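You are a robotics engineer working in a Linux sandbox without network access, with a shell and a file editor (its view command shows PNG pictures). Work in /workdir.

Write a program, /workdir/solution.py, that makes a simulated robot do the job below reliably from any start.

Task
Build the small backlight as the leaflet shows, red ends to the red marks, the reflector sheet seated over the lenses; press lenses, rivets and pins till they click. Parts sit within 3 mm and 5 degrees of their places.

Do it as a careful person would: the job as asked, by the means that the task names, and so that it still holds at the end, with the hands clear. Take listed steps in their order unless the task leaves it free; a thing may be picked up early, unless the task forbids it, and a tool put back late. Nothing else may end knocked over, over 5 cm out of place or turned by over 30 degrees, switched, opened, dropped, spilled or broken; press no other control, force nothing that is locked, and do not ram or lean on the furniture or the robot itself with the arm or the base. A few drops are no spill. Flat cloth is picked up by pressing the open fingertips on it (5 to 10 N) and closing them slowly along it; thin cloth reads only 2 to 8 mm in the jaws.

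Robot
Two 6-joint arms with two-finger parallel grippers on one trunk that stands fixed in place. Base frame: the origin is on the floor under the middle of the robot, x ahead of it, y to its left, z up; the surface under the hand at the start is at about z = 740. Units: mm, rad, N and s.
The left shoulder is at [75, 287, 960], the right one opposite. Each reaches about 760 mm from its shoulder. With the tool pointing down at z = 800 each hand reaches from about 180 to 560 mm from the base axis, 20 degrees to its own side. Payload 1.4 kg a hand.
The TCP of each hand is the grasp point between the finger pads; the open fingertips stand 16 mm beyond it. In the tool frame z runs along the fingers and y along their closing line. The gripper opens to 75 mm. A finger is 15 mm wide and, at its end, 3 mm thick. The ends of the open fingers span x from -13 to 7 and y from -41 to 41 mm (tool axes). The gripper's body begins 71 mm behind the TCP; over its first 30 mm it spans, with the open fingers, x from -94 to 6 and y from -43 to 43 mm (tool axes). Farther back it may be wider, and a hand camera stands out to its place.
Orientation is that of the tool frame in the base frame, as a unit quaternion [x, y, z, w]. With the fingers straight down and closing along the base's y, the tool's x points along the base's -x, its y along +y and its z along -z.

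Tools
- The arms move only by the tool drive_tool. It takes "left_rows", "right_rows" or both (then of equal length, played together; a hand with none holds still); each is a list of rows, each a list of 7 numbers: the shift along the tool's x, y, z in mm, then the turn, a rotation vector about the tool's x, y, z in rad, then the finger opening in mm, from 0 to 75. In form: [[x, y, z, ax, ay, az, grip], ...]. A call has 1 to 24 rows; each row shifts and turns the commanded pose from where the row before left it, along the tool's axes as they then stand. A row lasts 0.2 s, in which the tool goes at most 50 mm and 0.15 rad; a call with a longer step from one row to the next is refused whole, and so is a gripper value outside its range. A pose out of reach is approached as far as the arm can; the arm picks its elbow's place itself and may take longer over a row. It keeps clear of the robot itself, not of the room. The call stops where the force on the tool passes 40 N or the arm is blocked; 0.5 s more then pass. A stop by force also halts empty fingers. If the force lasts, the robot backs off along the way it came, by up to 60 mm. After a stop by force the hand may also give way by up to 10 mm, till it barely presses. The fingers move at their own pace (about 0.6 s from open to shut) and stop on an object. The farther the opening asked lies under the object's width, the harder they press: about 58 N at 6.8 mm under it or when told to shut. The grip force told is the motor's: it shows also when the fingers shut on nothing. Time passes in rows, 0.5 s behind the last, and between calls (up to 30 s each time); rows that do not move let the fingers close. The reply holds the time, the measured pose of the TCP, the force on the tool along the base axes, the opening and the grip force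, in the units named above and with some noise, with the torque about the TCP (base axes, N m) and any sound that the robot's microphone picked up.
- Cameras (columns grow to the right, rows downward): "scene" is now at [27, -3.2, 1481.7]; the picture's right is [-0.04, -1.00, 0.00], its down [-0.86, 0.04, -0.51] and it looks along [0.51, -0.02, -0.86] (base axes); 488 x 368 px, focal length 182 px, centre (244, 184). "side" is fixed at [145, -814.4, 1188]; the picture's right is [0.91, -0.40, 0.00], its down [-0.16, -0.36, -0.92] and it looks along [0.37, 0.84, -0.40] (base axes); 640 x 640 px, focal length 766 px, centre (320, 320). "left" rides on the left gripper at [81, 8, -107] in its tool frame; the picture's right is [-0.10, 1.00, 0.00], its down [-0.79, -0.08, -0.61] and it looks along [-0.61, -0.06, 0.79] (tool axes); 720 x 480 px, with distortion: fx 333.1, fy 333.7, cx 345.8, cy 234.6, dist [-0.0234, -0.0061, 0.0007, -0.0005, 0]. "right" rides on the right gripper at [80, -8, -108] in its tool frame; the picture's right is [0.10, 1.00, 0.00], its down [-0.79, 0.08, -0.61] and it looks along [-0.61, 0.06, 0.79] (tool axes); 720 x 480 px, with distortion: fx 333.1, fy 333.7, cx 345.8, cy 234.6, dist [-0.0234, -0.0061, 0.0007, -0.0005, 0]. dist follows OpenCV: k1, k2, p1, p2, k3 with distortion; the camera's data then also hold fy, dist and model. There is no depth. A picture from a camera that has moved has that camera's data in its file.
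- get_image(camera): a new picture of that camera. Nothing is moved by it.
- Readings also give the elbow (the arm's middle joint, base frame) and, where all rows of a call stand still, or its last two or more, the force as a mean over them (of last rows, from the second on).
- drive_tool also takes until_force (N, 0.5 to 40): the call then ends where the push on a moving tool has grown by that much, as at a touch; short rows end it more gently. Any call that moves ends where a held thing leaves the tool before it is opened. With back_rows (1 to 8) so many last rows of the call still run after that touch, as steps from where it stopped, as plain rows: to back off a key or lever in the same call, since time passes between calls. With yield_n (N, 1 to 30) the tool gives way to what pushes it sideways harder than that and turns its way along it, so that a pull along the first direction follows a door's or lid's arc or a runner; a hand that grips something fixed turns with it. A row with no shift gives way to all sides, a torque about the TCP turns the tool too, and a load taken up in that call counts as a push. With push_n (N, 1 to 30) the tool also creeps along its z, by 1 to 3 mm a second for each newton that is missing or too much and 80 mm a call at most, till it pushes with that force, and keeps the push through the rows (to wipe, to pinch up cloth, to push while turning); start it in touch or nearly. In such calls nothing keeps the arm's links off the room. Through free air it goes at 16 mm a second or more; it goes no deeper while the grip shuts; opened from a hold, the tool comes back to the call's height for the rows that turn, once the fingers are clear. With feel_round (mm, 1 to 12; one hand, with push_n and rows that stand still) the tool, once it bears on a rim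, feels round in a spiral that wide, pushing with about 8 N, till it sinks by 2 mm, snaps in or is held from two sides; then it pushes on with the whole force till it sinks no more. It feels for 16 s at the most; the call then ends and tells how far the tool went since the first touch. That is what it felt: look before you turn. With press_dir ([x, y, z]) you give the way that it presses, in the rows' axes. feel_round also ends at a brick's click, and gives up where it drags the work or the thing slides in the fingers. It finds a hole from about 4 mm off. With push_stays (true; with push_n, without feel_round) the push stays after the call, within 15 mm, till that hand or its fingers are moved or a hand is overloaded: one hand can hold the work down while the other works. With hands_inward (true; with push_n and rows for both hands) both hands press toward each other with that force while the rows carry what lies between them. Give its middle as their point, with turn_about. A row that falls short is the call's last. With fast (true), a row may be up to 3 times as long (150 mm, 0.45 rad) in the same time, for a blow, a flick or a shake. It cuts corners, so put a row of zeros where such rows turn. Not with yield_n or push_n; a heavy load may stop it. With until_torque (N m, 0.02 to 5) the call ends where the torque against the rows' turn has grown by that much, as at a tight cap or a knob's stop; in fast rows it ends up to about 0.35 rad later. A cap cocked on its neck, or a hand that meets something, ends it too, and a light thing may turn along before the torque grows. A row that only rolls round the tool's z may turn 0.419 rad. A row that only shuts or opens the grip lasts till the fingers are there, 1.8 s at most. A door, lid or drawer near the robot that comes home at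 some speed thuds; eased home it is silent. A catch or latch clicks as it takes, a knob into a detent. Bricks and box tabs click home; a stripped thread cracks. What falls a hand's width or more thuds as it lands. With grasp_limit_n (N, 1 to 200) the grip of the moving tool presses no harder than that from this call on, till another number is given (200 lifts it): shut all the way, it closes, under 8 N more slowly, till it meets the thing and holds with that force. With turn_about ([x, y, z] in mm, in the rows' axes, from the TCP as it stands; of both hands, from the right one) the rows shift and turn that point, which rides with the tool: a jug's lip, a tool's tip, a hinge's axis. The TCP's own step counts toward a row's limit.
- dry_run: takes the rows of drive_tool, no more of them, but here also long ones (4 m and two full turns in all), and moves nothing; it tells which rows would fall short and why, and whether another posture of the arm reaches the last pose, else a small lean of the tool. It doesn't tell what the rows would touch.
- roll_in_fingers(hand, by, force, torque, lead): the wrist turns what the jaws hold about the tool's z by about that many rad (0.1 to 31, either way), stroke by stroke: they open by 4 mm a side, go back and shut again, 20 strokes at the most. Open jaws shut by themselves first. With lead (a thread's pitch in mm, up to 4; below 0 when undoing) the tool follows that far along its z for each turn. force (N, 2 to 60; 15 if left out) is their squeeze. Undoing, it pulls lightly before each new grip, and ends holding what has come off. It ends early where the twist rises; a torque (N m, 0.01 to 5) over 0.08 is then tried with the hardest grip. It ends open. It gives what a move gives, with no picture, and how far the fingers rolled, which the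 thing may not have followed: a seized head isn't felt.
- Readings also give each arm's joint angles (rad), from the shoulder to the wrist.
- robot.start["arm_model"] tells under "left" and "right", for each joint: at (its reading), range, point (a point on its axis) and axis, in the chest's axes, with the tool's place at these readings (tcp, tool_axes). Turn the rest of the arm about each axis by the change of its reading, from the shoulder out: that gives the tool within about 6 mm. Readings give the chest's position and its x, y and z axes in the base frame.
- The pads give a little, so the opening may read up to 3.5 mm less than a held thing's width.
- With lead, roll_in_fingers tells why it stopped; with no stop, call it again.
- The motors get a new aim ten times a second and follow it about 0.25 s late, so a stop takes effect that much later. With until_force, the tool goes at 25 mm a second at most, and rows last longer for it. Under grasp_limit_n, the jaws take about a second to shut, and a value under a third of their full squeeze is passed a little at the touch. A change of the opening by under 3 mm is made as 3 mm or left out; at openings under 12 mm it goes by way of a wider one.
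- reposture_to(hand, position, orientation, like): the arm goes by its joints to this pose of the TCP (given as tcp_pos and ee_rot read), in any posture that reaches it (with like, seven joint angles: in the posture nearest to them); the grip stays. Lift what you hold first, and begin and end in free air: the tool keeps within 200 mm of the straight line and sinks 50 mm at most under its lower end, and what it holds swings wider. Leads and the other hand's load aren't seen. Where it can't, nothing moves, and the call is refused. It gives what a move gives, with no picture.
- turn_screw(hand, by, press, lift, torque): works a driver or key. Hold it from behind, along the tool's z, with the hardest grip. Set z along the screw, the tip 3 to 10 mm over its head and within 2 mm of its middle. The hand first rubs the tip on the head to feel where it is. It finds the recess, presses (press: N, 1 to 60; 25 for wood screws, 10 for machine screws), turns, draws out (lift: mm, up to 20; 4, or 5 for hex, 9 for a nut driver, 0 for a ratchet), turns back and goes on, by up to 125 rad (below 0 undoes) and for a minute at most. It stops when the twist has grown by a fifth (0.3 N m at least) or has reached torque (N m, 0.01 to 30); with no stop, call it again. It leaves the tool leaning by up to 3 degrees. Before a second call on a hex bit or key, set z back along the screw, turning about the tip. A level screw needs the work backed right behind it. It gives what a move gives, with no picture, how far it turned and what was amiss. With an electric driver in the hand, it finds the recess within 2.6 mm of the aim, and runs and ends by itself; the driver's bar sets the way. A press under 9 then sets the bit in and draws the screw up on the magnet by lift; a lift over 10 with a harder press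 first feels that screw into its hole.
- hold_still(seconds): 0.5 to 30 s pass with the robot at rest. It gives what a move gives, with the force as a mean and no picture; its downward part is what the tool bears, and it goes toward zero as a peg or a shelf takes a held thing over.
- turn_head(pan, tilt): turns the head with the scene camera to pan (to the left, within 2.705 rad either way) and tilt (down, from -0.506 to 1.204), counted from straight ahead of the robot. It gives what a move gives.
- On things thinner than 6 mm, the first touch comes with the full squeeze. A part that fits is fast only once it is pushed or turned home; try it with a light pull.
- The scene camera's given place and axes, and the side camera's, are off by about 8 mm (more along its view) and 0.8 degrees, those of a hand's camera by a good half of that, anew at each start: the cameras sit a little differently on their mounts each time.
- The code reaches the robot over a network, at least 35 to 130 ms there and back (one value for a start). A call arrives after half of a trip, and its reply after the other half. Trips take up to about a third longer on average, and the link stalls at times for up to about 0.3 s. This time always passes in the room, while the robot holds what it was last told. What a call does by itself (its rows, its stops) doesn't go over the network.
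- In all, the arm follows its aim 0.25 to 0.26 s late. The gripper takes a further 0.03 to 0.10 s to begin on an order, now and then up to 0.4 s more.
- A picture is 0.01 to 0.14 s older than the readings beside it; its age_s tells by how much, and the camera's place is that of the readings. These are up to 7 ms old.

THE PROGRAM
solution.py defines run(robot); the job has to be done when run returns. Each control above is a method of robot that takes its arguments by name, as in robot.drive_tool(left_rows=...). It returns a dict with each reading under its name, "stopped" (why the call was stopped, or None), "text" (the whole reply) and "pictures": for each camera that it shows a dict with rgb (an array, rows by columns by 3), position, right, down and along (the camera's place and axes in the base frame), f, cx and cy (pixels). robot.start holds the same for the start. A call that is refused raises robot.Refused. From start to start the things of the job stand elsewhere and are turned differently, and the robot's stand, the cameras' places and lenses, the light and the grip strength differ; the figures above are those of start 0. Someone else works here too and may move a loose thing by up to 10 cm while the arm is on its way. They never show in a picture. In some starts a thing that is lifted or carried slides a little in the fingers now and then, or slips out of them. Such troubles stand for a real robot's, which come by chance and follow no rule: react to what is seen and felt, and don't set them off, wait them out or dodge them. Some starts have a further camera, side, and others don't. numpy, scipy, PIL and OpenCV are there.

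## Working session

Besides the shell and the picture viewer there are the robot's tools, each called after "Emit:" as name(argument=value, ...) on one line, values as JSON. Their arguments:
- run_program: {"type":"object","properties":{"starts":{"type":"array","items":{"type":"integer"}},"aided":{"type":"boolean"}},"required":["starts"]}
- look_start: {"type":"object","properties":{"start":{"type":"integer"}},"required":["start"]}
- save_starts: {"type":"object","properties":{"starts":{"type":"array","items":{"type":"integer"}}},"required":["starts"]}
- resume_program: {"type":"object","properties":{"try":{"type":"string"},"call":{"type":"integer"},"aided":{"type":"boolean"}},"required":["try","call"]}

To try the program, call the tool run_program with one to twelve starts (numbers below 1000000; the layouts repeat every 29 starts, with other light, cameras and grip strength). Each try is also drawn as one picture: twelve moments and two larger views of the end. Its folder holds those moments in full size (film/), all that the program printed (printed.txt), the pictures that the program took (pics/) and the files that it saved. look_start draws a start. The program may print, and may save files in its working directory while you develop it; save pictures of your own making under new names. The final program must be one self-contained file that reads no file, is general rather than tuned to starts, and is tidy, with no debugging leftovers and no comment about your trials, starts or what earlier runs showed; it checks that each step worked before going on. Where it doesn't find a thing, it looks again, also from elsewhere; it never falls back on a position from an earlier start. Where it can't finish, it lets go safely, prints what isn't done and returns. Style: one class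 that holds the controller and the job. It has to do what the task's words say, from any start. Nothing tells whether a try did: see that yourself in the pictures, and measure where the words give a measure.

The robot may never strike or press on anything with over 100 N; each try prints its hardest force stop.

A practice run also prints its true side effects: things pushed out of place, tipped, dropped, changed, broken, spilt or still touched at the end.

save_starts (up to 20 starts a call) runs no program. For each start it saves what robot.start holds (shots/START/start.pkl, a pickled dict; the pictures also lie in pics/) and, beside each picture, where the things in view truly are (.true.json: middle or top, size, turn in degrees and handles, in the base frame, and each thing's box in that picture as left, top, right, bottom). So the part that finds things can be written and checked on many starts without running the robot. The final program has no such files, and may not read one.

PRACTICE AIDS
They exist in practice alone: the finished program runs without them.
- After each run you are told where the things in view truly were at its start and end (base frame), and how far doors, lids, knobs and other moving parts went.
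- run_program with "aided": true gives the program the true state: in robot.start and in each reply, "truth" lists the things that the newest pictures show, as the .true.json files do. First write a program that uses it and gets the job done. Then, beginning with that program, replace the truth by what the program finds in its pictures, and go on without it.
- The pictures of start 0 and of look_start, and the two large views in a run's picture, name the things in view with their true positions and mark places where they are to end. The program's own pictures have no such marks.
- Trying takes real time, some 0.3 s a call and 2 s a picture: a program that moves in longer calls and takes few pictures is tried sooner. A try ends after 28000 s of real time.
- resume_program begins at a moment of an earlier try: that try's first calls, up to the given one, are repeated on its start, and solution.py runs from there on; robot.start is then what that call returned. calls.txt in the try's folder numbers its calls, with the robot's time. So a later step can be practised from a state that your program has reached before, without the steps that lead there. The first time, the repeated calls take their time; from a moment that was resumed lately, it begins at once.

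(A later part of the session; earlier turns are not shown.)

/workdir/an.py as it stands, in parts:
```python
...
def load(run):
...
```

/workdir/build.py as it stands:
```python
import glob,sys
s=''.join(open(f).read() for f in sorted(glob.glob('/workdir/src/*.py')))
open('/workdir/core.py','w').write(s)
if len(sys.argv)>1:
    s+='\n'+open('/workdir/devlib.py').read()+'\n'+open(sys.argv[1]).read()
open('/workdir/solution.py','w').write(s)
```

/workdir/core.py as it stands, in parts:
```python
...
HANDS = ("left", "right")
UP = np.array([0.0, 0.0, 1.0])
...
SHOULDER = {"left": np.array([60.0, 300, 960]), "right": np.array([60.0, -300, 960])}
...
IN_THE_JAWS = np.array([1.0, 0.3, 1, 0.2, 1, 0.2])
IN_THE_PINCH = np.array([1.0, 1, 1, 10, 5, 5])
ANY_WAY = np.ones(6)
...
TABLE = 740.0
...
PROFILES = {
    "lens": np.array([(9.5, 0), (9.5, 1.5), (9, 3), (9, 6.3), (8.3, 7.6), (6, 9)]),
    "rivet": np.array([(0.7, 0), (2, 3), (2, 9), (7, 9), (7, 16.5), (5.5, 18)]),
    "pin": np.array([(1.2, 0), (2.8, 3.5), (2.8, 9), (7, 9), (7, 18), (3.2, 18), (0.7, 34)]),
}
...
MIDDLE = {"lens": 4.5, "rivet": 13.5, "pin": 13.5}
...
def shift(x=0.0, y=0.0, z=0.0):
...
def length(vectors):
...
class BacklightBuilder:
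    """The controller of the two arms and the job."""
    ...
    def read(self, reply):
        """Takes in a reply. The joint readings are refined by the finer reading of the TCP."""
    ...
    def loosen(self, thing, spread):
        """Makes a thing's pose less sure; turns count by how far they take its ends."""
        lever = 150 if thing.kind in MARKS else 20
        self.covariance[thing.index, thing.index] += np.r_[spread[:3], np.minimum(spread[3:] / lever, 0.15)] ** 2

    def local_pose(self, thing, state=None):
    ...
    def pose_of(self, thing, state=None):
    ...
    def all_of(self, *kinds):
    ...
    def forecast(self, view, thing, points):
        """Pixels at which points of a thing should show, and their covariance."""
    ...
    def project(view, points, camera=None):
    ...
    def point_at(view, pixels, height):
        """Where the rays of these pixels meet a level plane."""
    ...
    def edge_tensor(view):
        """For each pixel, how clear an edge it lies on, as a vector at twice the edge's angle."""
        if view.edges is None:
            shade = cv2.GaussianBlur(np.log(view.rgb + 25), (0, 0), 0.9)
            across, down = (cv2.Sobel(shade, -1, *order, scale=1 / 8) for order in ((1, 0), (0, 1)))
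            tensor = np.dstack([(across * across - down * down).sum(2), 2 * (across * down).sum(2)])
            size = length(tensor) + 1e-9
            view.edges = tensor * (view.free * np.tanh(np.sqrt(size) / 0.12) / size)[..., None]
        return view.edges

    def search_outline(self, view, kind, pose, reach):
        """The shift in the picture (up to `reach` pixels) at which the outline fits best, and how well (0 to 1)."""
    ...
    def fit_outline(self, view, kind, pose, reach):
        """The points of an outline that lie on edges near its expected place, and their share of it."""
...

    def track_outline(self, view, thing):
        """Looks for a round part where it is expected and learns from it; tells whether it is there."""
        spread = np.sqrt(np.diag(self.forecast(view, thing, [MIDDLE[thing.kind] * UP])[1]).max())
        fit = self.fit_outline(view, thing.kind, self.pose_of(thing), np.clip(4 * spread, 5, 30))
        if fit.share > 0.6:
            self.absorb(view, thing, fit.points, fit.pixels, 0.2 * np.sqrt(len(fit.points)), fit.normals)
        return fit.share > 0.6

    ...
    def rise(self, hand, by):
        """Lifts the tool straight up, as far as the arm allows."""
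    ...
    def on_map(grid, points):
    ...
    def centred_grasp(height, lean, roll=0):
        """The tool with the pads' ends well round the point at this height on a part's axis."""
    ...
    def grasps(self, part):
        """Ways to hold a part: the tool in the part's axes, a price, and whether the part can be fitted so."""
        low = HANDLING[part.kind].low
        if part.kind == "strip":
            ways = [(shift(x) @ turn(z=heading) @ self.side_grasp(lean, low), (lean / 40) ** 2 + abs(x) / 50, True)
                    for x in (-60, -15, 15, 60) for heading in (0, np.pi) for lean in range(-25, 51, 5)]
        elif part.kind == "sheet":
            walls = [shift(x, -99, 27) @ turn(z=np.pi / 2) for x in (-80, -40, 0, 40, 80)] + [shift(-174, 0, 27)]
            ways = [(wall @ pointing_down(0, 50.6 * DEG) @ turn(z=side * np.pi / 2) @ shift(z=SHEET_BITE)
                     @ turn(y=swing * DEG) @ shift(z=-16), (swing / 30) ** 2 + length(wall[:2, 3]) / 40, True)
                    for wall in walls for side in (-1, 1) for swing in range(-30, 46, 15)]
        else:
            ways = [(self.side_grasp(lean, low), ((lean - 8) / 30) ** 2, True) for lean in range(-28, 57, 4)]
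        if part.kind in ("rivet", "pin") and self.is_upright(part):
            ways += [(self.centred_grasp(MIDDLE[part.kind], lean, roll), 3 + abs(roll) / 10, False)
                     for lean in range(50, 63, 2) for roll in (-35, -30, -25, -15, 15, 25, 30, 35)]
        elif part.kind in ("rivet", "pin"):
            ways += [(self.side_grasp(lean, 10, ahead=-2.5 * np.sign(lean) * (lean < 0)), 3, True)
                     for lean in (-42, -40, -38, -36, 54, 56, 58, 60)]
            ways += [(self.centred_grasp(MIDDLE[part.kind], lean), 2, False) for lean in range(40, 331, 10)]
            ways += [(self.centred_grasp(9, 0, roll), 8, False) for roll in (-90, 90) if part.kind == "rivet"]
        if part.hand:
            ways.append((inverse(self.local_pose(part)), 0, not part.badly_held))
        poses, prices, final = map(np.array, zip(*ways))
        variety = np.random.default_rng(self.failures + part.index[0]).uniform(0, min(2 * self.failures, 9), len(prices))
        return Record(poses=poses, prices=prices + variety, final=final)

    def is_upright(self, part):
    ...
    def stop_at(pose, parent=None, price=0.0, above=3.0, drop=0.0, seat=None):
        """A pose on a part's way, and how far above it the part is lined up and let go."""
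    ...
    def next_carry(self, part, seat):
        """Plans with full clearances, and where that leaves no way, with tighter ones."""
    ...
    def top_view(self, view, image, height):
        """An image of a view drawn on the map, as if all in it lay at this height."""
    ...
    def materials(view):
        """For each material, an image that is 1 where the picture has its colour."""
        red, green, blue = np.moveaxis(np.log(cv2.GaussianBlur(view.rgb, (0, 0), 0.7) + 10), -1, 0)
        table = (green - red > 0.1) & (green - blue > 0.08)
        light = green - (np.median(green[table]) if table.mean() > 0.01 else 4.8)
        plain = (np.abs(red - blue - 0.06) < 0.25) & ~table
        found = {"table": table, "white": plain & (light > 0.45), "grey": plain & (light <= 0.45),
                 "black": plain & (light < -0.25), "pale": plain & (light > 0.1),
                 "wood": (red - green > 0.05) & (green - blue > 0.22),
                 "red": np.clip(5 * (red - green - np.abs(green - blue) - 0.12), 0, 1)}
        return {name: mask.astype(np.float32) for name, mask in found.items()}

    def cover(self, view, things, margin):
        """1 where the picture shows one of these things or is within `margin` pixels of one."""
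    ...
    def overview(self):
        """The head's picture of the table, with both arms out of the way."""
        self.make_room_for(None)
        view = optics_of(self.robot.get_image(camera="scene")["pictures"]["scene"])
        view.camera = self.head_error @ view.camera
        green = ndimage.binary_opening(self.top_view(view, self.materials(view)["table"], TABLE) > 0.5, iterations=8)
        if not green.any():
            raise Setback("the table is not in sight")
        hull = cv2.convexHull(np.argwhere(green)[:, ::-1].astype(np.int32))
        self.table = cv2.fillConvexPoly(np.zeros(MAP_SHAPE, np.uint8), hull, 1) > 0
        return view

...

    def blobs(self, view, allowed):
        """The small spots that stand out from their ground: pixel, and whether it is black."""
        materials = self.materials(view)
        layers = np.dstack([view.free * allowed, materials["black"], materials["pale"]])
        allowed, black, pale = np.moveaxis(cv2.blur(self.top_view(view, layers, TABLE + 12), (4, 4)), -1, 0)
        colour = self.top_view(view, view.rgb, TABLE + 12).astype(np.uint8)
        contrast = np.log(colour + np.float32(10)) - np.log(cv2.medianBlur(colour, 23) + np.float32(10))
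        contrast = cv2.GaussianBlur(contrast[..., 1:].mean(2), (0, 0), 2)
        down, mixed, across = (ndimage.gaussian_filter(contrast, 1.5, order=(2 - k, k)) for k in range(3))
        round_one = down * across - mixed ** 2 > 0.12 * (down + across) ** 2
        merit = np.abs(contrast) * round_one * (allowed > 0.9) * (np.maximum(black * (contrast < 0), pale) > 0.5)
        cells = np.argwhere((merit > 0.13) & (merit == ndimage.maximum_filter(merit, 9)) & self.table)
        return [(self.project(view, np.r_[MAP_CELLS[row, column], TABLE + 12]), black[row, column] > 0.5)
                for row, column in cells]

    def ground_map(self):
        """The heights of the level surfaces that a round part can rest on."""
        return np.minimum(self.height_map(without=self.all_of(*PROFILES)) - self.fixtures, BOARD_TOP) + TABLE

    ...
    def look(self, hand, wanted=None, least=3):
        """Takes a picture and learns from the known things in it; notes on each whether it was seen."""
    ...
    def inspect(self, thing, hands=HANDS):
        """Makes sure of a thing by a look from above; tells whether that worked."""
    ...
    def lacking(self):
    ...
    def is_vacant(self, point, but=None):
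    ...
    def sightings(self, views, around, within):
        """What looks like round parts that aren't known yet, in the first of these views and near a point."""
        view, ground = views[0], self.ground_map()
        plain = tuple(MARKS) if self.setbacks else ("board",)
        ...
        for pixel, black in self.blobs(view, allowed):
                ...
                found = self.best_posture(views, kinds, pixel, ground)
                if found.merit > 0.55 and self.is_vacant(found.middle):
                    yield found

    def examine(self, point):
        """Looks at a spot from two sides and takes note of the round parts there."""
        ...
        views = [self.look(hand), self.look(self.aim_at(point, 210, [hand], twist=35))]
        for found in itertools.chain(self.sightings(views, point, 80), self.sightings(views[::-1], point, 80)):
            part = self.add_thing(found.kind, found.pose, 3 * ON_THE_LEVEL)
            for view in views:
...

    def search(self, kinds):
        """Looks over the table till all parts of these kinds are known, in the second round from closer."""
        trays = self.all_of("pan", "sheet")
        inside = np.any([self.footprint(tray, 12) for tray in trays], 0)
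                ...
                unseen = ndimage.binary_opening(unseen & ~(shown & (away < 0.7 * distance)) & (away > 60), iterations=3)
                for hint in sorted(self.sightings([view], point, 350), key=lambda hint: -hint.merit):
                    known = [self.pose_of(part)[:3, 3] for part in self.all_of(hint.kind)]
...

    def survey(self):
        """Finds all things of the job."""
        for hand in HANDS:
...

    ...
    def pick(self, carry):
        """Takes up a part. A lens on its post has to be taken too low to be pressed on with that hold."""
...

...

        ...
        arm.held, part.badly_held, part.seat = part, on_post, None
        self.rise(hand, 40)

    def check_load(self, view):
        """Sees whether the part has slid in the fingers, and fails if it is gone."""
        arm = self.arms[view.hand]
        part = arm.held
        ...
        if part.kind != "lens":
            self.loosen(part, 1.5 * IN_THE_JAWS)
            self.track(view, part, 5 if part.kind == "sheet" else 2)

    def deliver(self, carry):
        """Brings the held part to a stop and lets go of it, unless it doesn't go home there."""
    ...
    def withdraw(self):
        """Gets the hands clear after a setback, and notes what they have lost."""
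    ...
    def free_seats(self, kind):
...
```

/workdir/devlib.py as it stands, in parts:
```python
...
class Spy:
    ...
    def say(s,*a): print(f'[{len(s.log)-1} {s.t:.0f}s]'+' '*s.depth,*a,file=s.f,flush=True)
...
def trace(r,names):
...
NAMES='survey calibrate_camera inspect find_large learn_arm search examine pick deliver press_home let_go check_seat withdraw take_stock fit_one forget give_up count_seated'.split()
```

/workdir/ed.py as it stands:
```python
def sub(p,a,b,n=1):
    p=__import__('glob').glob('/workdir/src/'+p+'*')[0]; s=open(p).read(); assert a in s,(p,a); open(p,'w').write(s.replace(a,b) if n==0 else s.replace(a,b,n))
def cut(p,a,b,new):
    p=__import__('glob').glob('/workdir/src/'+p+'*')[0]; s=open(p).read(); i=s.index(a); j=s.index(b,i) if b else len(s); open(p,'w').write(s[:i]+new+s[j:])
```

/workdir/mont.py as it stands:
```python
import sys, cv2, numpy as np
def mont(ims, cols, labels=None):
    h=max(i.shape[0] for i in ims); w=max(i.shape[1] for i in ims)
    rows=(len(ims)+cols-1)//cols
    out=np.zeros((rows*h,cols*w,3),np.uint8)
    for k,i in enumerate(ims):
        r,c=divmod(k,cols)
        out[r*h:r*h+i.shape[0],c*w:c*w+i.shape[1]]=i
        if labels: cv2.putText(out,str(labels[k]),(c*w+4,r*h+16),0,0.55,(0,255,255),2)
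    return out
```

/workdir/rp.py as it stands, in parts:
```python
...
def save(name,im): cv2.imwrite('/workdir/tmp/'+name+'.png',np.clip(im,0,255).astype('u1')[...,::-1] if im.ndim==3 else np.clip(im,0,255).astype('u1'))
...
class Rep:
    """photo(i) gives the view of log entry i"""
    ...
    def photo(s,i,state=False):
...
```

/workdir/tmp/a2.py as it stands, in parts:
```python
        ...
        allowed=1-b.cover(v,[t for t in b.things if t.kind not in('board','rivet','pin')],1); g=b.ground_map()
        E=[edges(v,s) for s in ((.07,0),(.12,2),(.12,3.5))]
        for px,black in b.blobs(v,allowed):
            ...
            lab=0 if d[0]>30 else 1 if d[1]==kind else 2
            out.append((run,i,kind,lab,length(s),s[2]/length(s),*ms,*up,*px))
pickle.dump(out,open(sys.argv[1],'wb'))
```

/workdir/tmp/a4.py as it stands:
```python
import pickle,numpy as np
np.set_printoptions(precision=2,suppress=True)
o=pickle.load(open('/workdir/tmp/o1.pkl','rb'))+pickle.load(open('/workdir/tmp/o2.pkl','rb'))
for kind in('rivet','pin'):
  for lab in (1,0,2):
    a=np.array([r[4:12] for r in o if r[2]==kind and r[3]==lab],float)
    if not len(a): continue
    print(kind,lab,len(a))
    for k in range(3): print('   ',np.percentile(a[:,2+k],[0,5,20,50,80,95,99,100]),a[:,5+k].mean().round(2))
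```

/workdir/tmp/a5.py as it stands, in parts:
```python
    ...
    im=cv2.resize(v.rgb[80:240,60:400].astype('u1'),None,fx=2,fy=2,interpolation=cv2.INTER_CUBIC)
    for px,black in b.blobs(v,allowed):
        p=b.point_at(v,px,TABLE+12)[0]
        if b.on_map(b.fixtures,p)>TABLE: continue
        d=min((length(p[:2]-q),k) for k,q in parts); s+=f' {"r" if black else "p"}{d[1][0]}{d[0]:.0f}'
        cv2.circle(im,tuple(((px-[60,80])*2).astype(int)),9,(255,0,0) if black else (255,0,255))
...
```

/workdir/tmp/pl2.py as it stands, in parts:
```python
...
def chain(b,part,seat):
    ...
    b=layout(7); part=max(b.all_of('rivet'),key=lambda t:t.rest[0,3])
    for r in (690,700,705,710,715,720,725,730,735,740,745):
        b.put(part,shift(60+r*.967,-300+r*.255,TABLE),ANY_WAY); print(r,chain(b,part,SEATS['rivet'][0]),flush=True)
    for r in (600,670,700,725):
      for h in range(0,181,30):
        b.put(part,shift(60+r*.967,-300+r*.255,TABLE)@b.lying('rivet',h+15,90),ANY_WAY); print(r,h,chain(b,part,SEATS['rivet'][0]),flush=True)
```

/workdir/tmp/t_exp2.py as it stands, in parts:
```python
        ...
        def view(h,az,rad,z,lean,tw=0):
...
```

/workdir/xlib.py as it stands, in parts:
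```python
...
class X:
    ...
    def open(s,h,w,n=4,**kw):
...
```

View /workdir/tmp/m.png

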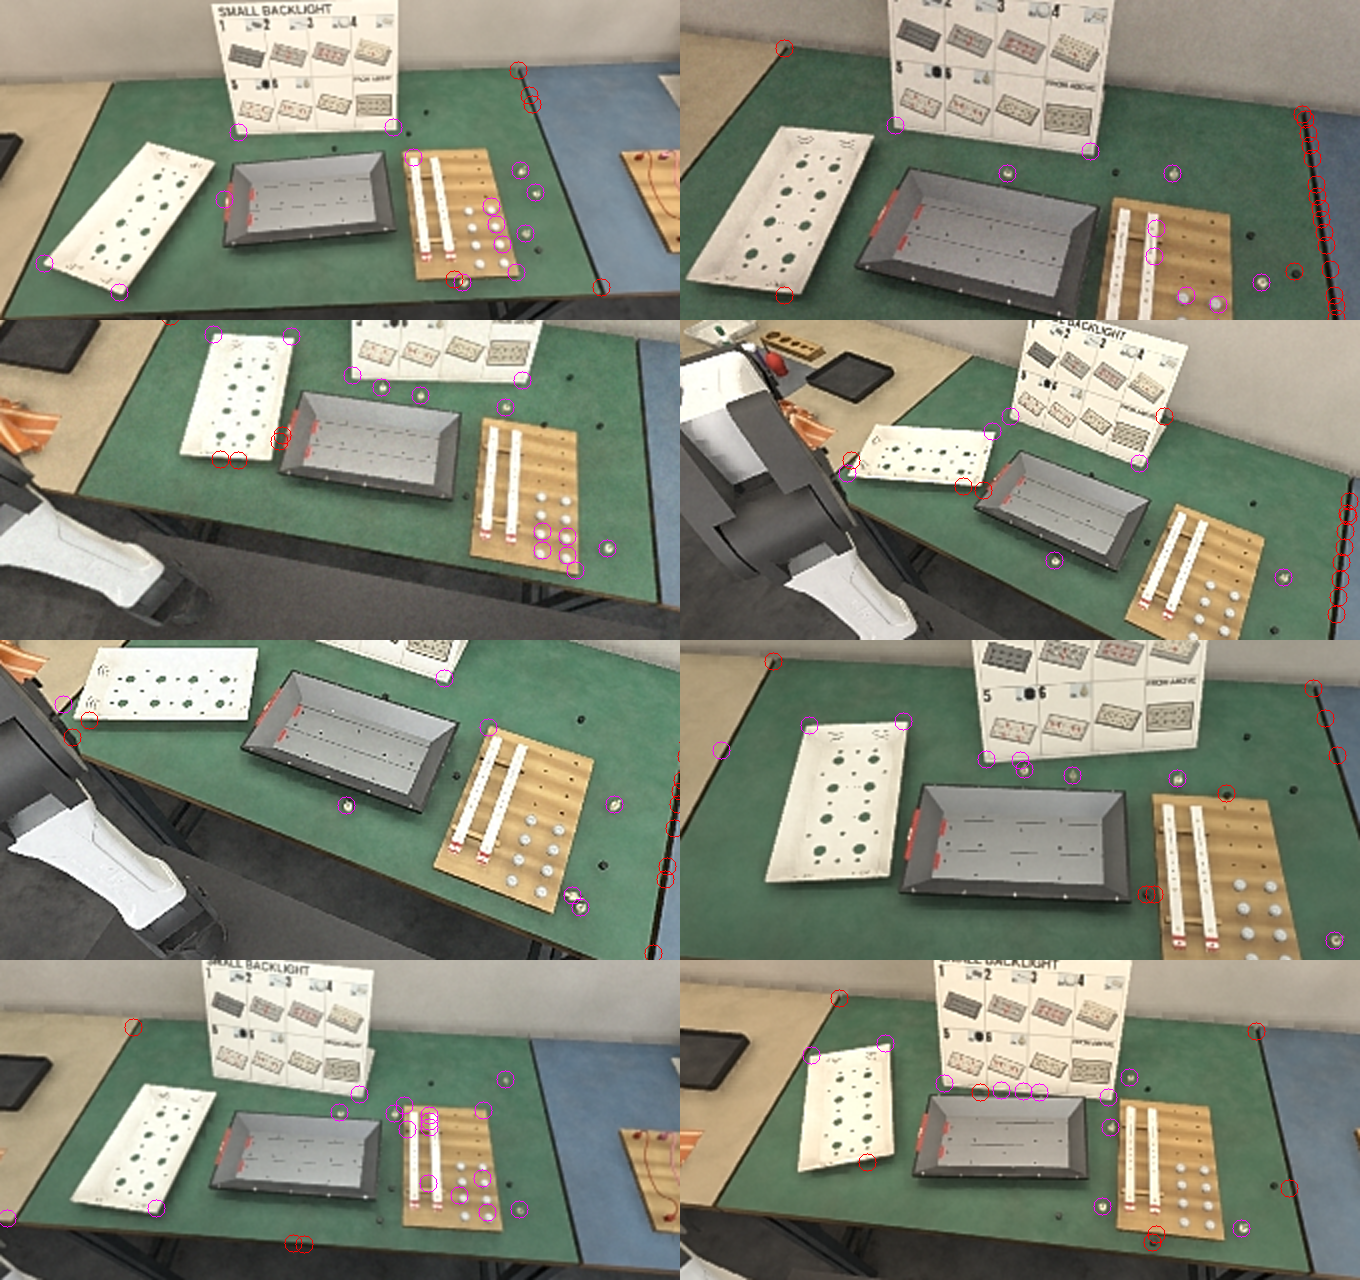

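```bash
cd /workdir && cat > tmp/e3.py <<'E'
import sys; sys.path.insert(0,'/workdir')
from ed import *
sub('35','''            across, down = (cv2.Sobel''','''            shade = np.dstack([shade, 3 * (shade[..., 1] - shade[..., 0])])
            across, down = (cv2.Sobel''')
sub('50','"black": plain & (light < -0.25)','"black": light < -0.2')
sub('50','''        view.camera = self.head_error @ view.camera
''','''        view.camera, view.free = self.head_error @ view.camera, np.ones(view.rgb.shape[:2], np.float32)
''')
sub('50','''    def ground_map(self):''','''    def specks(self, view):
        """The points at which the overview shows a small spot on the table, the most isolated first."""
        bare = ndimage.uniform_filter(self.top_view(view, self.materials(view)["table"], TABLE + 12), 25)
        bare *= ndimage.minimum_filter(self.table, 15) * (self.fixtures == TABLE)
        points = [self.point_at(view, pixel, TABLE + 12)[0] for pixel, _ in self.blobs(view, 1 - self.cover(view, self.things, 0))]
        return sorted((point for point in points if self.on_map(bare, point) > 0.5), key=lambda point: -self.on_map(bare, point))

    def ground_map(self):''')
E
python3 tmp/e3.py; python3 - <<'E'
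s=open('tmp/a5.py').read()
s=s.replace('''    for px,black in b.blobs(v,allowed):
        p=b.point_at(v,px,TABLE+12)[0]''','''    bare=ndimage.uniform_filter(b.top_view(v, b.materials(v)["table"], TABLE + 12), 25)
    for p in b.specks(v):
        px=b.project(v,p); black=1''').replace('''{"r" if black else "p"}{d[1][0]}{d[0]:.0f}''','''{d[1][0]}{d[0]:.0f}({b.on_map(bare,p):.2f})''')
open('tmp/a5.py','w').write(s)
E
python3 tmp/a5.py
```

```text
013_start0 8  r5(1.00) r11(1.00) r7(1.00) r7(0.93) p14(0.87) p10(0.84) p12(0.77) r548(0.71) r323(0.69) r435(0.68) r350(0.68) r257(0.66) r332(0.65) p92(0.65) p228(0.64) p76(0.64) p190(0.64) r112(0.63) r317(0.63) r116(0.63) r258(0.63) p287(0.63) p184(0.63) p98(0.63) p270(0.63) r457(0.63) p200(0.63) p178(0.63) p86(0.63) r313(0.63) p257(0.62) p233(0.62) r338(0.62) r330(0.62) r270(0.61) p201(0.61) p104(0.61) r529(0.61) r680(0.61) r315(0.61) r254(0.61) r492(0.60) r306(0.60) r383(0.60) r316(0.60) r407(0.60) r362(0.57) r630(0.56) r581(0.53) r71(0.53) r43(0.51) r593(0.51)
013_start5 8  r5(1.00) r8(0.99) r7(0.98) r6(0.95) p2(0.83) p12(0.82) p13(0.80) p5(0.80) p355(0.78) p351(0.74) p454(0.71) p321(0.71) p115(0.70) p496(0.69) p194(0.69) p400(0.68) p314(0.68) p510(0.68) p478(0.68) p357(0.67) p353(0.65) p436(0.65) r91(0.64) p27(0.63) r228(0.62) p287(0.62) p137(0.62) p77(0.62) r290(0.61) p224(0.61) r212(0.60) p282(0.60) r178(0.60) p155(0.60) p181(0.59) p299(0.59) p49(0.59) r192(0.59) p101(0.59) p73(0.59) p358(0.58) p280(0.58) p240(0.58) p59(0.58) r161(0.58) p39(0.58) r240(0.58) r122(0.58) p266(0.58) r330(0.58) p282(0.56) p341(0.56) r118(0.56) r108(0.56) r80(0.56) p286(0.56) r141(0.55) p388(0.55) p283(0.54) p37(0.54) p616(0.53) r68(0.52) r118(0.52)
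014_start16 7  r9(1.00) r155(1.00) p9(0.87) p10(0.87) p11(0.84) p305(0.77) p11(0.74) p460(0.72) p287(0.71) r4(0.70) p442(0.67) p226(0.64) p231(0.64) p469(0.63) p289(0.63) p226(0.62) p606(0.60) p353(0.57) p595(0.56) p376(0.56) p85(0.55) p591(0.53) p628(0.53) p106(0.53) p639(0.52)
014_start7 7  r5(1.00) p207(1.00) r1(0.87) p4(0.80) p9(0.80) r119(0.74) r7(0.71) p306(0.68) p6(0.66) p58(0.65) p286(0.65) p299(0.65) p103(0.65) p220(0.64) p269(0.64) p355(0.64) p198(0.63) p206(0.61) r327(0.61) p556(0.61) p113(0.61) r278(0.61) p228(0.61) p441(0.61) p158(0.60) p89(0.60) p49(0.60) p345(0.59) p381(0.59) p474(0.59) r100(0.58) p122(0.57) p33(0.57) p120(0.57) p321(0.56) p123(0.56) p108(0.56) p574(0.55) r219(0.55) p532(0.54) r289(0.54) r108(0.53) p397(0.52) r140(0.52) p340(0.52) r333(0.50)
015_start36 8  r4(1.00) r3(1.00) p5(0.87) r1(0.86) p8(0.84) p8(0.74) r281(0.73) r6(0.69) r270(0.67) p299(0.66) r292(0.63) r282(0.62) r211(0.61) r226(0.61) r203(0.61) r199(0.61) r217(0.61) r232(0.60) r206(0.60) r275(0.60) p13(0.60) p194(0.59) r274(0.59) p100(0.59) p165(0.59) p524(0.59) p123(0.58) r250(0.58) r593(0.57) r262(0.57) r140(0.56) p445(0.56) r101(0.56) r599(0.55) r603(0.55) p347(0.55) p117(0.55) r96(0.55) r324(0.55) p106(0.54) r636(0.54) r105(0.54) p184(0.54) r611(0.54) r96(0.54) r646(0.53) p564(0.51)
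015_start45 8  r5(1.00) r3(1.00) p6(0.90) p2(0.88) p6(0.85) r194(0.77) r134(0.76) p401(0.75) p8(0.73) r183(0.73) p342(0.73) p426(0.72) p372(0.72) p413(0.72) r1(0.71) r209(0.69) p318(0.69) r44(0.69) r163(0.69) p219(0.69) r116(0.68) r60(0.68) p354(0.68) p441(0.68) p304(0.67) r149(0.66) r166(0.66) p229(0.65) r113(0.64) p287(0.63) r95(0.63) r76(0.62) r99(0.61) p283(0.59) p457(0.58) p612(0.57) p132(0.56) p80(0.54) p589(0.54) p663(0.54) p231(0.54) p635(0.53) p672(0.53)
016_start4 7  r1(1.00) r8(1.00) p13(0.97) r10(0.95) p13(0.92) r4(0.91) r470(0.84) r510(0.72) r544(0.71) r574(0.71) r461(0.69) r636(0.68) r468(0.68) r326(0.68) r462(0.68) p7(0.67) p141(0.63) p480(0.63) r479(0.62) p472(0.61) r479(0.54) p115(0.54) r611(0.52) r578(0.51)
016_start22 8  r5(1.00) r11(1.00) r1(0.97) p63(0.93) p4(0.84) p9(0.81) p7(0.75) r395(0.70) p592(0.64) r5(0.61) r416(0.59) r512(0.58) r461(0.58) r493(0.57) p841(0.57) r529(0.56) p828(0.55) r452(0.53) r470(0.53) p863(0.51) r433(0.50)
```

```bash
cd /workdir && sed -i 's/((.07,0),(.12,2),(.12,3.5))/((.12,3),)/; s/,\*ms,\*up,/,*ms*3,*up*3,/' tmp/a2.py && time (python3 tmp/a2.py tmp/o1.pkl 013_start0 013_start5 014_start16 014_start7 &  sleep 2; python3 tmp/a2.py tmp/o2.pkl 015_start36 015_start45 016_start4 016_start22; wait); python3 tmp/a4.py | uniq; cat > tmp/a3.py <<'E'
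import sys,re; sys.path.insert(0,'/workdir')
from rp import *
o=pickle.load(open('/workdir/tmp/o1.pkl','rb'))+pickle.load(open('/workdir/tmp/o2.pkl','rb'))
lo=sorted([r for r in o if r[2]=='rivet' and r[3]!=1],key=lambda r:-r[7])[:16]
hi=sorted([r for r in o if r[2]=='pin' and r[3]==0],key=lambda r:-r[7])[:8]
Rs={};ims=[]
for r in lo+hi:
    if r[0] not in Rs: Rs[r[0]]=Rep(r[0])
    v=Rs[r[0]].photo(r[1],True); c=np.array(r[-2:]).astype(int); H=28; b=Rs[r[0]].b
    im=cv2.resize(np.pad(v.rgb,((H,H),(H,H),(0,0)))[c[1]:c[1]+2*H,c[0]:c[0]+2*H].astype('u1'),None,fx=3,fy=3,interpolation=cv2.INTER_CUBIC); cv2.putText(im,f'{r[0][9:]}/{r[1]} {r[7]:.2f} {int(r[10])}',(2,14),0,.5,(255,0,255),2); ims.append(im)
save('m',mont(ims,8))
E
python3 tmp/a3.py
```

```text
rivet 1 362
    [0.13 0.26 0.58 0.89 0.95 0.99 1.01 1.02] 0.65
rivet 0 2791
    [0.08 0.18 0.22 0.28 0.37 0.47 0.55 0.71] 0.21
rivet 2 174
    [0.12 0.25 0.28 0.34 0.4  0.53 0.65 0.73] 0.14
pin 1 224
    [0.22 0.6  0.72 0.81 0.95 1.   1.03 1.04] 0.89
pin 0 288
    [0.18 0.28 0.32 0.38 0.44 0.51 0.71 0.83] 0.12
real	4m12.018s
user	7m51.015s
sys	0m5.509s
```

View /workdir/tmp/m.png

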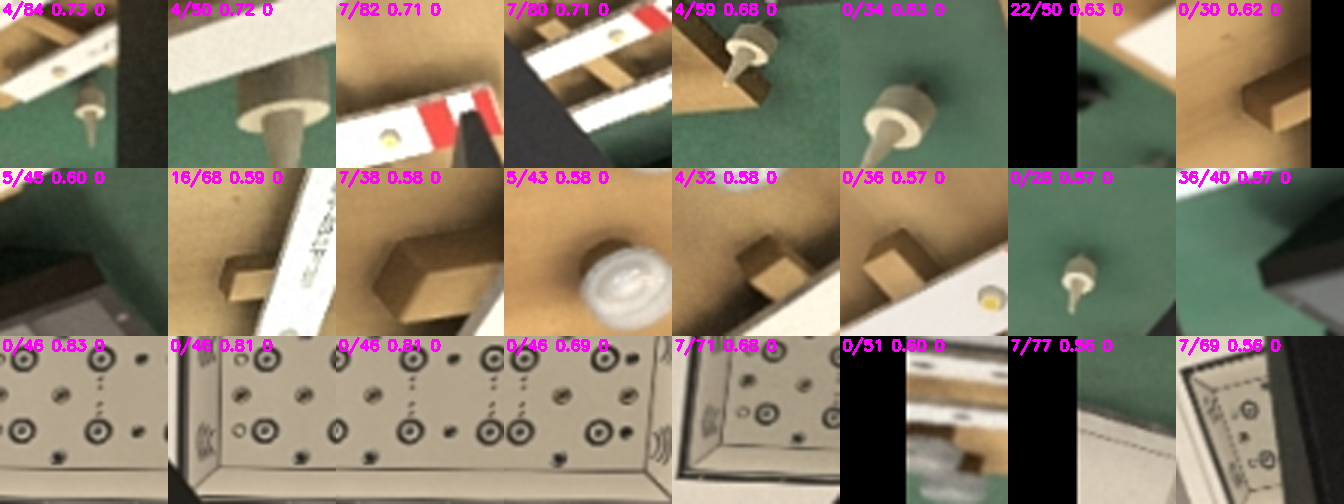

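```bash
cd /workdir && cat > tmp/e4.py <<'E'
import sys; sys.path.insert(0,'/workdir')
from ed import *
sub('50','"black": light < -0.2','"black": plain & (light < -0.25)')
sub('50','def blobs(self, view, allowed):','def blobs(self, view, allowed, any_colour=False):')
sub('50','''        merit = np.abs(contrast) * round_one * (allowed > 0.9) * (np.maximum(black * (contrast < 0), pale) > 0.5)
        cells = np.argwhere((merit > 0.13) & (merit == ndimage.maximum_filter(merit, 9)) & self.table)''',
'''        coloured = any_colour | (np.maximum(black * (contrast < 0), pale) > 0.5)
        merit = np.abs(contrast) * round_one * coloured * (allowed > 0.9) * self.table * (self.fixtures == TABLE)
        cells = np.argwhere((merit > 0.13) & (merit == ndimage.maximum_filter(merit, 9)))''')
cut('50','        bare *= ndimage','    def ground_map','''        spots = self.blobs(view, 1 - self.cover(view, self.things, 1), any_colour=True)
        points = np.reshape([self.point_at(view, pixel, TABLE + 12) for pixel, _ in spots], (-1, 3))
        shares = self.on_map(bare, points)
        return points[np.argsort(-shares)][:np.sum(shares > 0.78)]

''')
sub('55','''        for found in itertools.chain(self.sightings(views, point, 80), self.sightings(views[::-1], point, 80)):
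            part =''','''        offers = [*self.sightings(views, point, 80), *self.sightings(views[::-1], point, 80)]
        for found in sorted(offers, key=lambda found: -found.merit):
            if found.merit < 0.58 or found.kind not in self.lacking() or not self.is_vacant(found.middle):
                continue
            part =''')
sub('55','''                if found.merit > 0.55 and self.is_vacant(found.middle):''','''                if found.merit > 0.5 and self.is_vacant(found.middle):''')
sub('55','''    def search(self, kinds):
        """Looks over the table till all parts of these kinds are known, in the second round from closer."""
''','''    def follow_hints(self, points, kinds, examined):
        """Examines those points that are new, as long as parts of these kinds are lacking."""
        for point in points:
            known = [self.pose_of(part)[:3, 3] for part in self.all_of(*PROFILES)]
            if set(kinds) & set(self.lacking()) and all(length((point - spot)[:2]) > 18 for spot in examined + known):
                self.examine(point)
                examined.append(point)

    def search(self, kinds):
        """Looks over the table till all parts of these kinds are known: from the head, then from ever closer."""
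        self.follow_hints(self.specks(self.overview()), kinds, [])
''')
cut('55','''                for hint in sorted(self.sightings([view]''','''    def survey''','''                hints = sorted(self.sightings([view], point, 350), key=lambda hint: -hint.merit)
                self.follow_hints([hint.middle for hint in hints], kinds, examined)

''')
cut('35','''        spread = np.sqrt(np.diag(self.forecast(view, thing, [MIDDLE''','''        if fit.share > 0.6:''','''        reach = np.clip(4 * np.sqrt(np.diag(self.forecast(view, thing, [MIDDLE[thing.kind] * UP])[1]).max()), 5, 30)
        pose = max(self.slants(view, thing), key=lambda pose: self.search_outline(view, thing.kind, pose, reach)[1])
        fit = self.fit_outline(view, thing.kind, pose, reach)
''')
sub('35','''    def track_outline(self''','''    def slants(self, view, thing):
        """The poses of a round part as it may be turned about the line of sight."""
        pose, index = self.pose_of(thing), thing.index[3:]
        sight = (self.local_pose(thing) @ inverse(pose))[:3, :3] @ (pose - view.camera)[:3, 3]
        sight /= length(sight)
        way = self.covariance[np.ix_(index, index)] @ sight
        count = int(30 * np.sqrt(abs(way @ sight))) if thing.hand or not self.is_upright(thing) else 0
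        for angle in np.arange(-count, count + 1) * 0.08:
            state = self.state.copy()
            state[index] += angle * way / (way @ sight + 1e-12)
            yield self.pose_of(thing, state)

    def track_outline(self''')
sub('20','lever, 0.15)','lever, 0.2)')
sub('00','IN_THE_PINCH =','ASKEW = np.array([1.0, 0.7, 1, 3, 1, 3])\nIN_THE_PINCH =')
sub('60','''            self.loosen(part, 1.5 * IN_THE_JAWS)''','''            askew = part.kind in PROFILES and abs(part.rest[1, 2]) > 0.1
            self.loosen(part, 1.5 * (ASKEW if askew else IN_THE_JAWS))''')
sub('60','''        self.rise(hand, 40)

''','''        self.rise(hand, 40)
        if not carry.stop.seat and not on_post:
            self.check_load(self.look(hand))

''')
cut('45','''            ways += [(self.centred_grasp(MIDDLE[part.kind], lean), 2''','''        if part.hand:''','''            ways += [(self.centred_grasp(MIDDLE[part.kind], side + lean), 2, False)
                     for side in (90, 180, 270) for lean in range(-52, 53, 13)]
            askew = ((13.5, 25), (13, 50), (9, 90))[:3 if part.kind == "rivet" else 1]
            ways += [(self.centred_grasp(height, lean, side * roll), 6 + roll / 20, False)
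                     for lean in (129, 142, 309, 322) for height, roll in askew for side in (-1, 1)]
''')
E
python3 tmp/e4.py; sed -i 's/for r in (690,700,705,710,715,720,725,730,735,740,745)/for r in (710,725)/; s/(600,670,700,725)/(670,690,705)/; s/range(0,181,30)/range(0,181,20)/' tmp/pl2.py; time python3 tmp/pl2.py; sed -i 's/bare=ndimage/v.free=np.ones(v.rgb.shape[:2],np.float32); bare=ndimage/' tmp/a5.py; python3 tmp/a5.py
```

```text
710 r19/L58/r-30/p58>[385. 209.]t0 l0/L12/r0/p12
725 r22/L59/r-30/p59>[429.  27.]t0 l0/L12/r0/p12
670 0 r38/L51/r0/p141>[ 321. -189.]t90 r21/L30/r0/p60>[429.  27.]t0 l0/L12/r0/p12
670 20 r38/L51/r0/p141>[ 321. -189.]t90 r21/L30/r0/p60>[429.  27.]t0 l0/L12/r0/p12
670 40 r42/L52/r0/p136>[331.  76.]t90 l21/L48/r0/p42>[379. -23.]t0 l0/L12/r0/p12
670 60 r43/L52/r0/p120>[331.  76.]t90 l21/L48/r0/p42>[379. -23.]t0 l0/L12/r0/p12
670 80 r45/L52/r0/p120>[331.  76.]t90 l21/L48/r0/p42>[379. -23.]t0 l0/L12/r0/p12
670 100 r42/L49/r0/p90>[341.  99.]t90 r19/L52/r0/p38>[ 25. -75.]t0 l2/L44/r0/p44
670 120 r45/L52/r0/p90>[341.  99.]t90 r19/L52/r0/p38>[ 25. -75.]t0 l2/L44/r0/p44
670 140 r43/L52/r0/p60>[ 520. -199.]t90 r19/L52/r0/p38>[ 25. -75.]t0 l2/L44/r0/p44
670 160 r24/L48/r0/p42>[379. -23.]t0 l0/L12/r0/p12
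670 180 r19/L52/r0/p38>[ 25. -75.]t0 l2/L44/r0/p44
690 0 r40/L51/r0/p141>[ 321. -189.]t90 r21/L30/r0/p60>[429.  27.]t0 l0/L12/r0/p12
690 20 r43/L52/r0/p142>[ 321. -189.]t90 r21/L30/r0/p60>[429.  27.]t0 l0/L12/r0/p12
690 40 r44/L52/r0/p136>[331.  76.]t90 l21/L48/r0/p42>[379. -23.]t0 l0/L12/r0/p12
690 60 r45/L52/r0/p120>[331.  76.]t90 l21/L48/r0/p42>[379. -23.]t0 l0/L12/r0/p12
690 80 [1]r50/L49/r0/p90>[341.  99.]t90 r19/L52/r0/p38>[ 25. -75.]t0 l2/L44/r0/p44
690 100 r45/L52/r0/p90>[341.  99.]t90 r19/L52/r0/p38>[ 25. -75.]t0 l2/L44/r0/p44
690 120 NONE
690 140 r45/L52/r0/p60>[ 520. -199.]t90 r19/L52/r0/p38>[ 25. -75.]t0 l2/L44/r0/p44
690 160 r29/L52/r0/p44>[379. -23.]t0 l0/L12/r0/p12
690 180 r20/L52/r0/p38>[ 25. -75.]t0 l2/L44/r0/p44
705 0 NONE
705 20 NONE
705 40 NONE
705 60 NONE
705 80 NONE
705 100 NONE
705 120 NONE
705 140 NONE
705 160 NONE
705 180 NONE
013_start0 8  r5(1.00) r11(1.00) r7(1.00) r7(0.93) p14(0.87) p10(0.84) r551(0.80)
013_start5 8  r5(1.00) r8(0.99) r7(0.98) r6(0.95) p2(0.83) p12(0.82) p13(0.80) p5(0.80) p355(0.79)
014_start16 7  r9(1.00) r155(1.00) p9(0.87) p10(0.87) p11(0.84)
014_start7 7  r5(1.00) p207(1.00) r1(0.87) p4(0.80) p9(0.80)
015_start36 8  r4(1.00) r3(1.00) p5(0.87) r1(0.86) p8(0.84)
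015_start45 8  r5(1.00) r3(1.00) p6(0.90) p2(0.88) p6(0.85)
016_start4 7  r1(1.00) r8(1.00) p13(0.97) r10(0.95) p13(0.92) r4(0.91) r470(0.84)
016_start22 8  r5(1.00) r11(1.00) r1(0.97) p63(0.93) p4(0.84) p9(0.81) r390(0.80)
real	1m3.533s
user	1m3.166s
sys	0m0.535s
```

```bash
cd /workdir && cat > tmp/t_far.py <<'E'

def run(robot):
    r=Spy(robot); trace(r,NAMES)
    try:
        b=BacklightBuilder(r); b.survey()
        far=lambda t:min(length((b.pose_of(t)[:3,3]-SHOULDER[h])[:2]) for h in HANDS)+300*(not b.is_upright(t))
        for part in sorted(b.all_of('rivet','pin'),key=far)[::-1]:
          if far(part)<700: break
          seat=b.free_seats(part.kind)[0]
          try:
            for k in range(1*b.is_upright(part)):
                c=b.next_carry(part,seat); P=b.pose_of(part); b.pick(c)
                c.stop=b.stop_at(P); c.end=shift(-10)@P; b.deliver(c)
                b.inspect(b.all_of('board')[0],['right'])
            for _ in range(4):
                if not part.hand: b.pick(b.next_carry(part,seat))
                b.deliver(b.next_carry(part,seat))
                if part.seat: break
          except Setback as e: print(e); b.withdraw()
    except KeyboardInterrupt: print('dev stop')
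    except Exception: r.say(traceback.format_exc()); print(traceback.format_exc())
    r.save()
E
python3 build.py tmp/t_far.py
```

```text
(no output)
```

Emit:
run_program(starts=[33,51], aided=true)

```text
start 33: the program ran to its end; ended at 231 s after 124 calls; force stops 0; side effects: none; picture: runs/017_start33/film.png
truly, at the start (base frame, mm): small backlight pan middle [500.0, 187.0, 759.0], turned -90.0 degrees; short backlight strip middle [514.0, -78.0, 765.0], turned 1.0 degrees; short backlight strip middle [515.0, -128.0, 765.0], turned 1.0 degrees; small reflector sheet middle [508.0, 552.0, 753.0], turned -4.0 degrees; clip-on lens middle [370.0, -187.0, 765.0], turned -89.0 degrees; clip-on lens middle [412.0, -187.0, 765.0], turned -89.0 degrees; clip-on lens middle [454.0, -186.0, 765.0], turned -89.0 degrees; clip-on lens middle [496.0, -185.0, 765.0], turned -89.0 degrees; clip-on lens middle [371.0, -237.0, 765.0], turned -89.0 degrees; clip-on lens middle [413.0, -237.0, 765.0], turned -89.0 degrees; clip-on lens middle [455.0, -236.0, 765.0], turned -89.0 degrees; clip-on lens middle [497.0, -235.0, 765.0], turned -89.0 degrees; push rivet middle [352.0, -8.0, 749.0], turned 53.0 degrees; push rivet middle [464.0, -296.0, 749.0], turned -23.0 degrees; push rivet middle [767.0, -123.0, 749.0], turned -1.0 degrees; push rivet middle [432.0, -30.0, 749.0], turned -83.0 degrees
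truly, at the end (base frame, mm): small backlight pan middle [500.0, 187.0, 759.0], turned -90.0 degrees; short backlight strip middle [514.0, -78.0, 765.0], turned 1.0 degrees; short backlight strip middle [515.0, -128.0, 765.0], turned 1.0 degrees; small reflector sheet middle [508.0, 552.0, 753.0], turned -4.0 degrees; clip-on lens middle [370.0, -187.0, 765.0], turned -89.0 degrees; clip-on lens middle [412.0, -187.0, 765.0], turned -89.0 degrees; clip-on lens middle [454.0, -186.0, 765.0], turned -89.0 degrees; clip-on lens middle [496.0, -185.0, 765.0], turned -89.0 degrees; clip-on lens middle [371.0, -237.0, 765.0], turned -89.0 degrees; clip-on lens middle [413.0, -237.0, 765.0], turned -89.0 degrees; clip-on lens middle [455.0, -236.0, 765.0], turned -89.0 degrees; clip-on lens middle [497.0, -235.0, 765.0], turned -89.0 degrees; push rivet middle [352.0, -8.0, 749.0], turned 53.0 degrees; push rivet middle [464.0, -296.0, 749.0], turned -23.0 degrees; push rivet middle [769.0, -124.0, 749.0], turned 130.0 degrees; support pin middle [395.0, -310.0, 757.0], turned 77.0 degrees
the pin is not where it was
the rivet did not come into the jaws

start 51: the program ran to its end; ended at 258 s after 124 calls; force stops 0; side effects: bl pin2 is still touched; picture: runs/017_start51/film.png
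truly, at the start (base frame, mm): small backlight pan middle [522.0, 158.0, 759.0], turned -84.0 degrees; short backlight strip middle [505.0, -123.0, 765.0], turned 0.0 degrees; short backlight strip middle [505.0, -173.0, 765.0], turned 0.0 degrees; small reflector sheet middle [580.0, 540.0, 753.0], turned 20.0 degrees; clip-on lens middle [360.0, -230.0, 765.0], turned -90.0 degrees; clip-on lens middle [402.0, -230.0, 765.0], turned -90.0 degrees; clip-on lens middle [444.0, -230.0, 765.0], turned -90.0 degrees; clip-on lens middle [486.0, -230.0, 765.0], turned -90.0 degrees; clip-on lens middle [360.0, -280.0, 765.0], turned -90.0 degrees; clip-on lens middle [402.0, -280.0, 765.0], turned -90.0 degrees; clip-on lens middle [444.0, -280.0, 765.0], turned -90.0 degrees; clip-on lens middle [486.0, -280.0, 765.0], turned -90.0 degrees; push rivet middle [351.0, 18.0, 749.0], turned -30.0 degrees; push rivet middle [315.0, -172.0, 749.0], turned 100.0 degrees; push rivet middle [471.0, -428.0, 749.0], turned 49.0 degrees; push rivet middle [715.0, -166.0, 747.0], turned -131.0 degrees
truly, at the end (base frame, mm): small backlight pan middle [522.0, 158.0, 759.0], turned -84.0 degrees; short backlight strip middle [505.0, -123.0, 765.0], turned 0.0 degrees; short backlight strip middle [505.0, -173.0, 765.0], turned 0.0 degrees; small reflector sheet middle [580.0, 540.0, 753.0], turned 20.0 degrees; clip-on lens middle [360.0, -230.0, 765.0], turned -90.0 degrees; clip-on lens middle [402.0, -230.0, 765.0], turned -90.0 degrees; clip-on lens middle [444.0, -230.0, 765.0], turned -90.0 degrees; clip-on lens middle [486.0, -230.0, 765.0], turned -90.0 degrees; clip-on lens middle [360.0, -280.0, 765.0], turned -90.0 degrees; clip-on lens middle [402.0, -280.0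, 765.0], turned -90.0 degrees; clip-on lens middle [444.0, -280.0, 765.0], turned -90.0 degrees; clip-on lens middle [486.0, -280.0, 765.0], turned -90.0 degrees; push rivet middle [351.0, 18.0, 749.0], turned -30.0 degrees; push rivet middle [315.0, -172.0, 749.0], turned 100.0 degrees; push rivet middle [471.0, -428.0, 749.0], turned 49.0 degrees; push rivet middle [743.0, -156.0, 749.0], turned -9.0 degrees
the rivet did not come into the jaws
out of the right arm's reach
```

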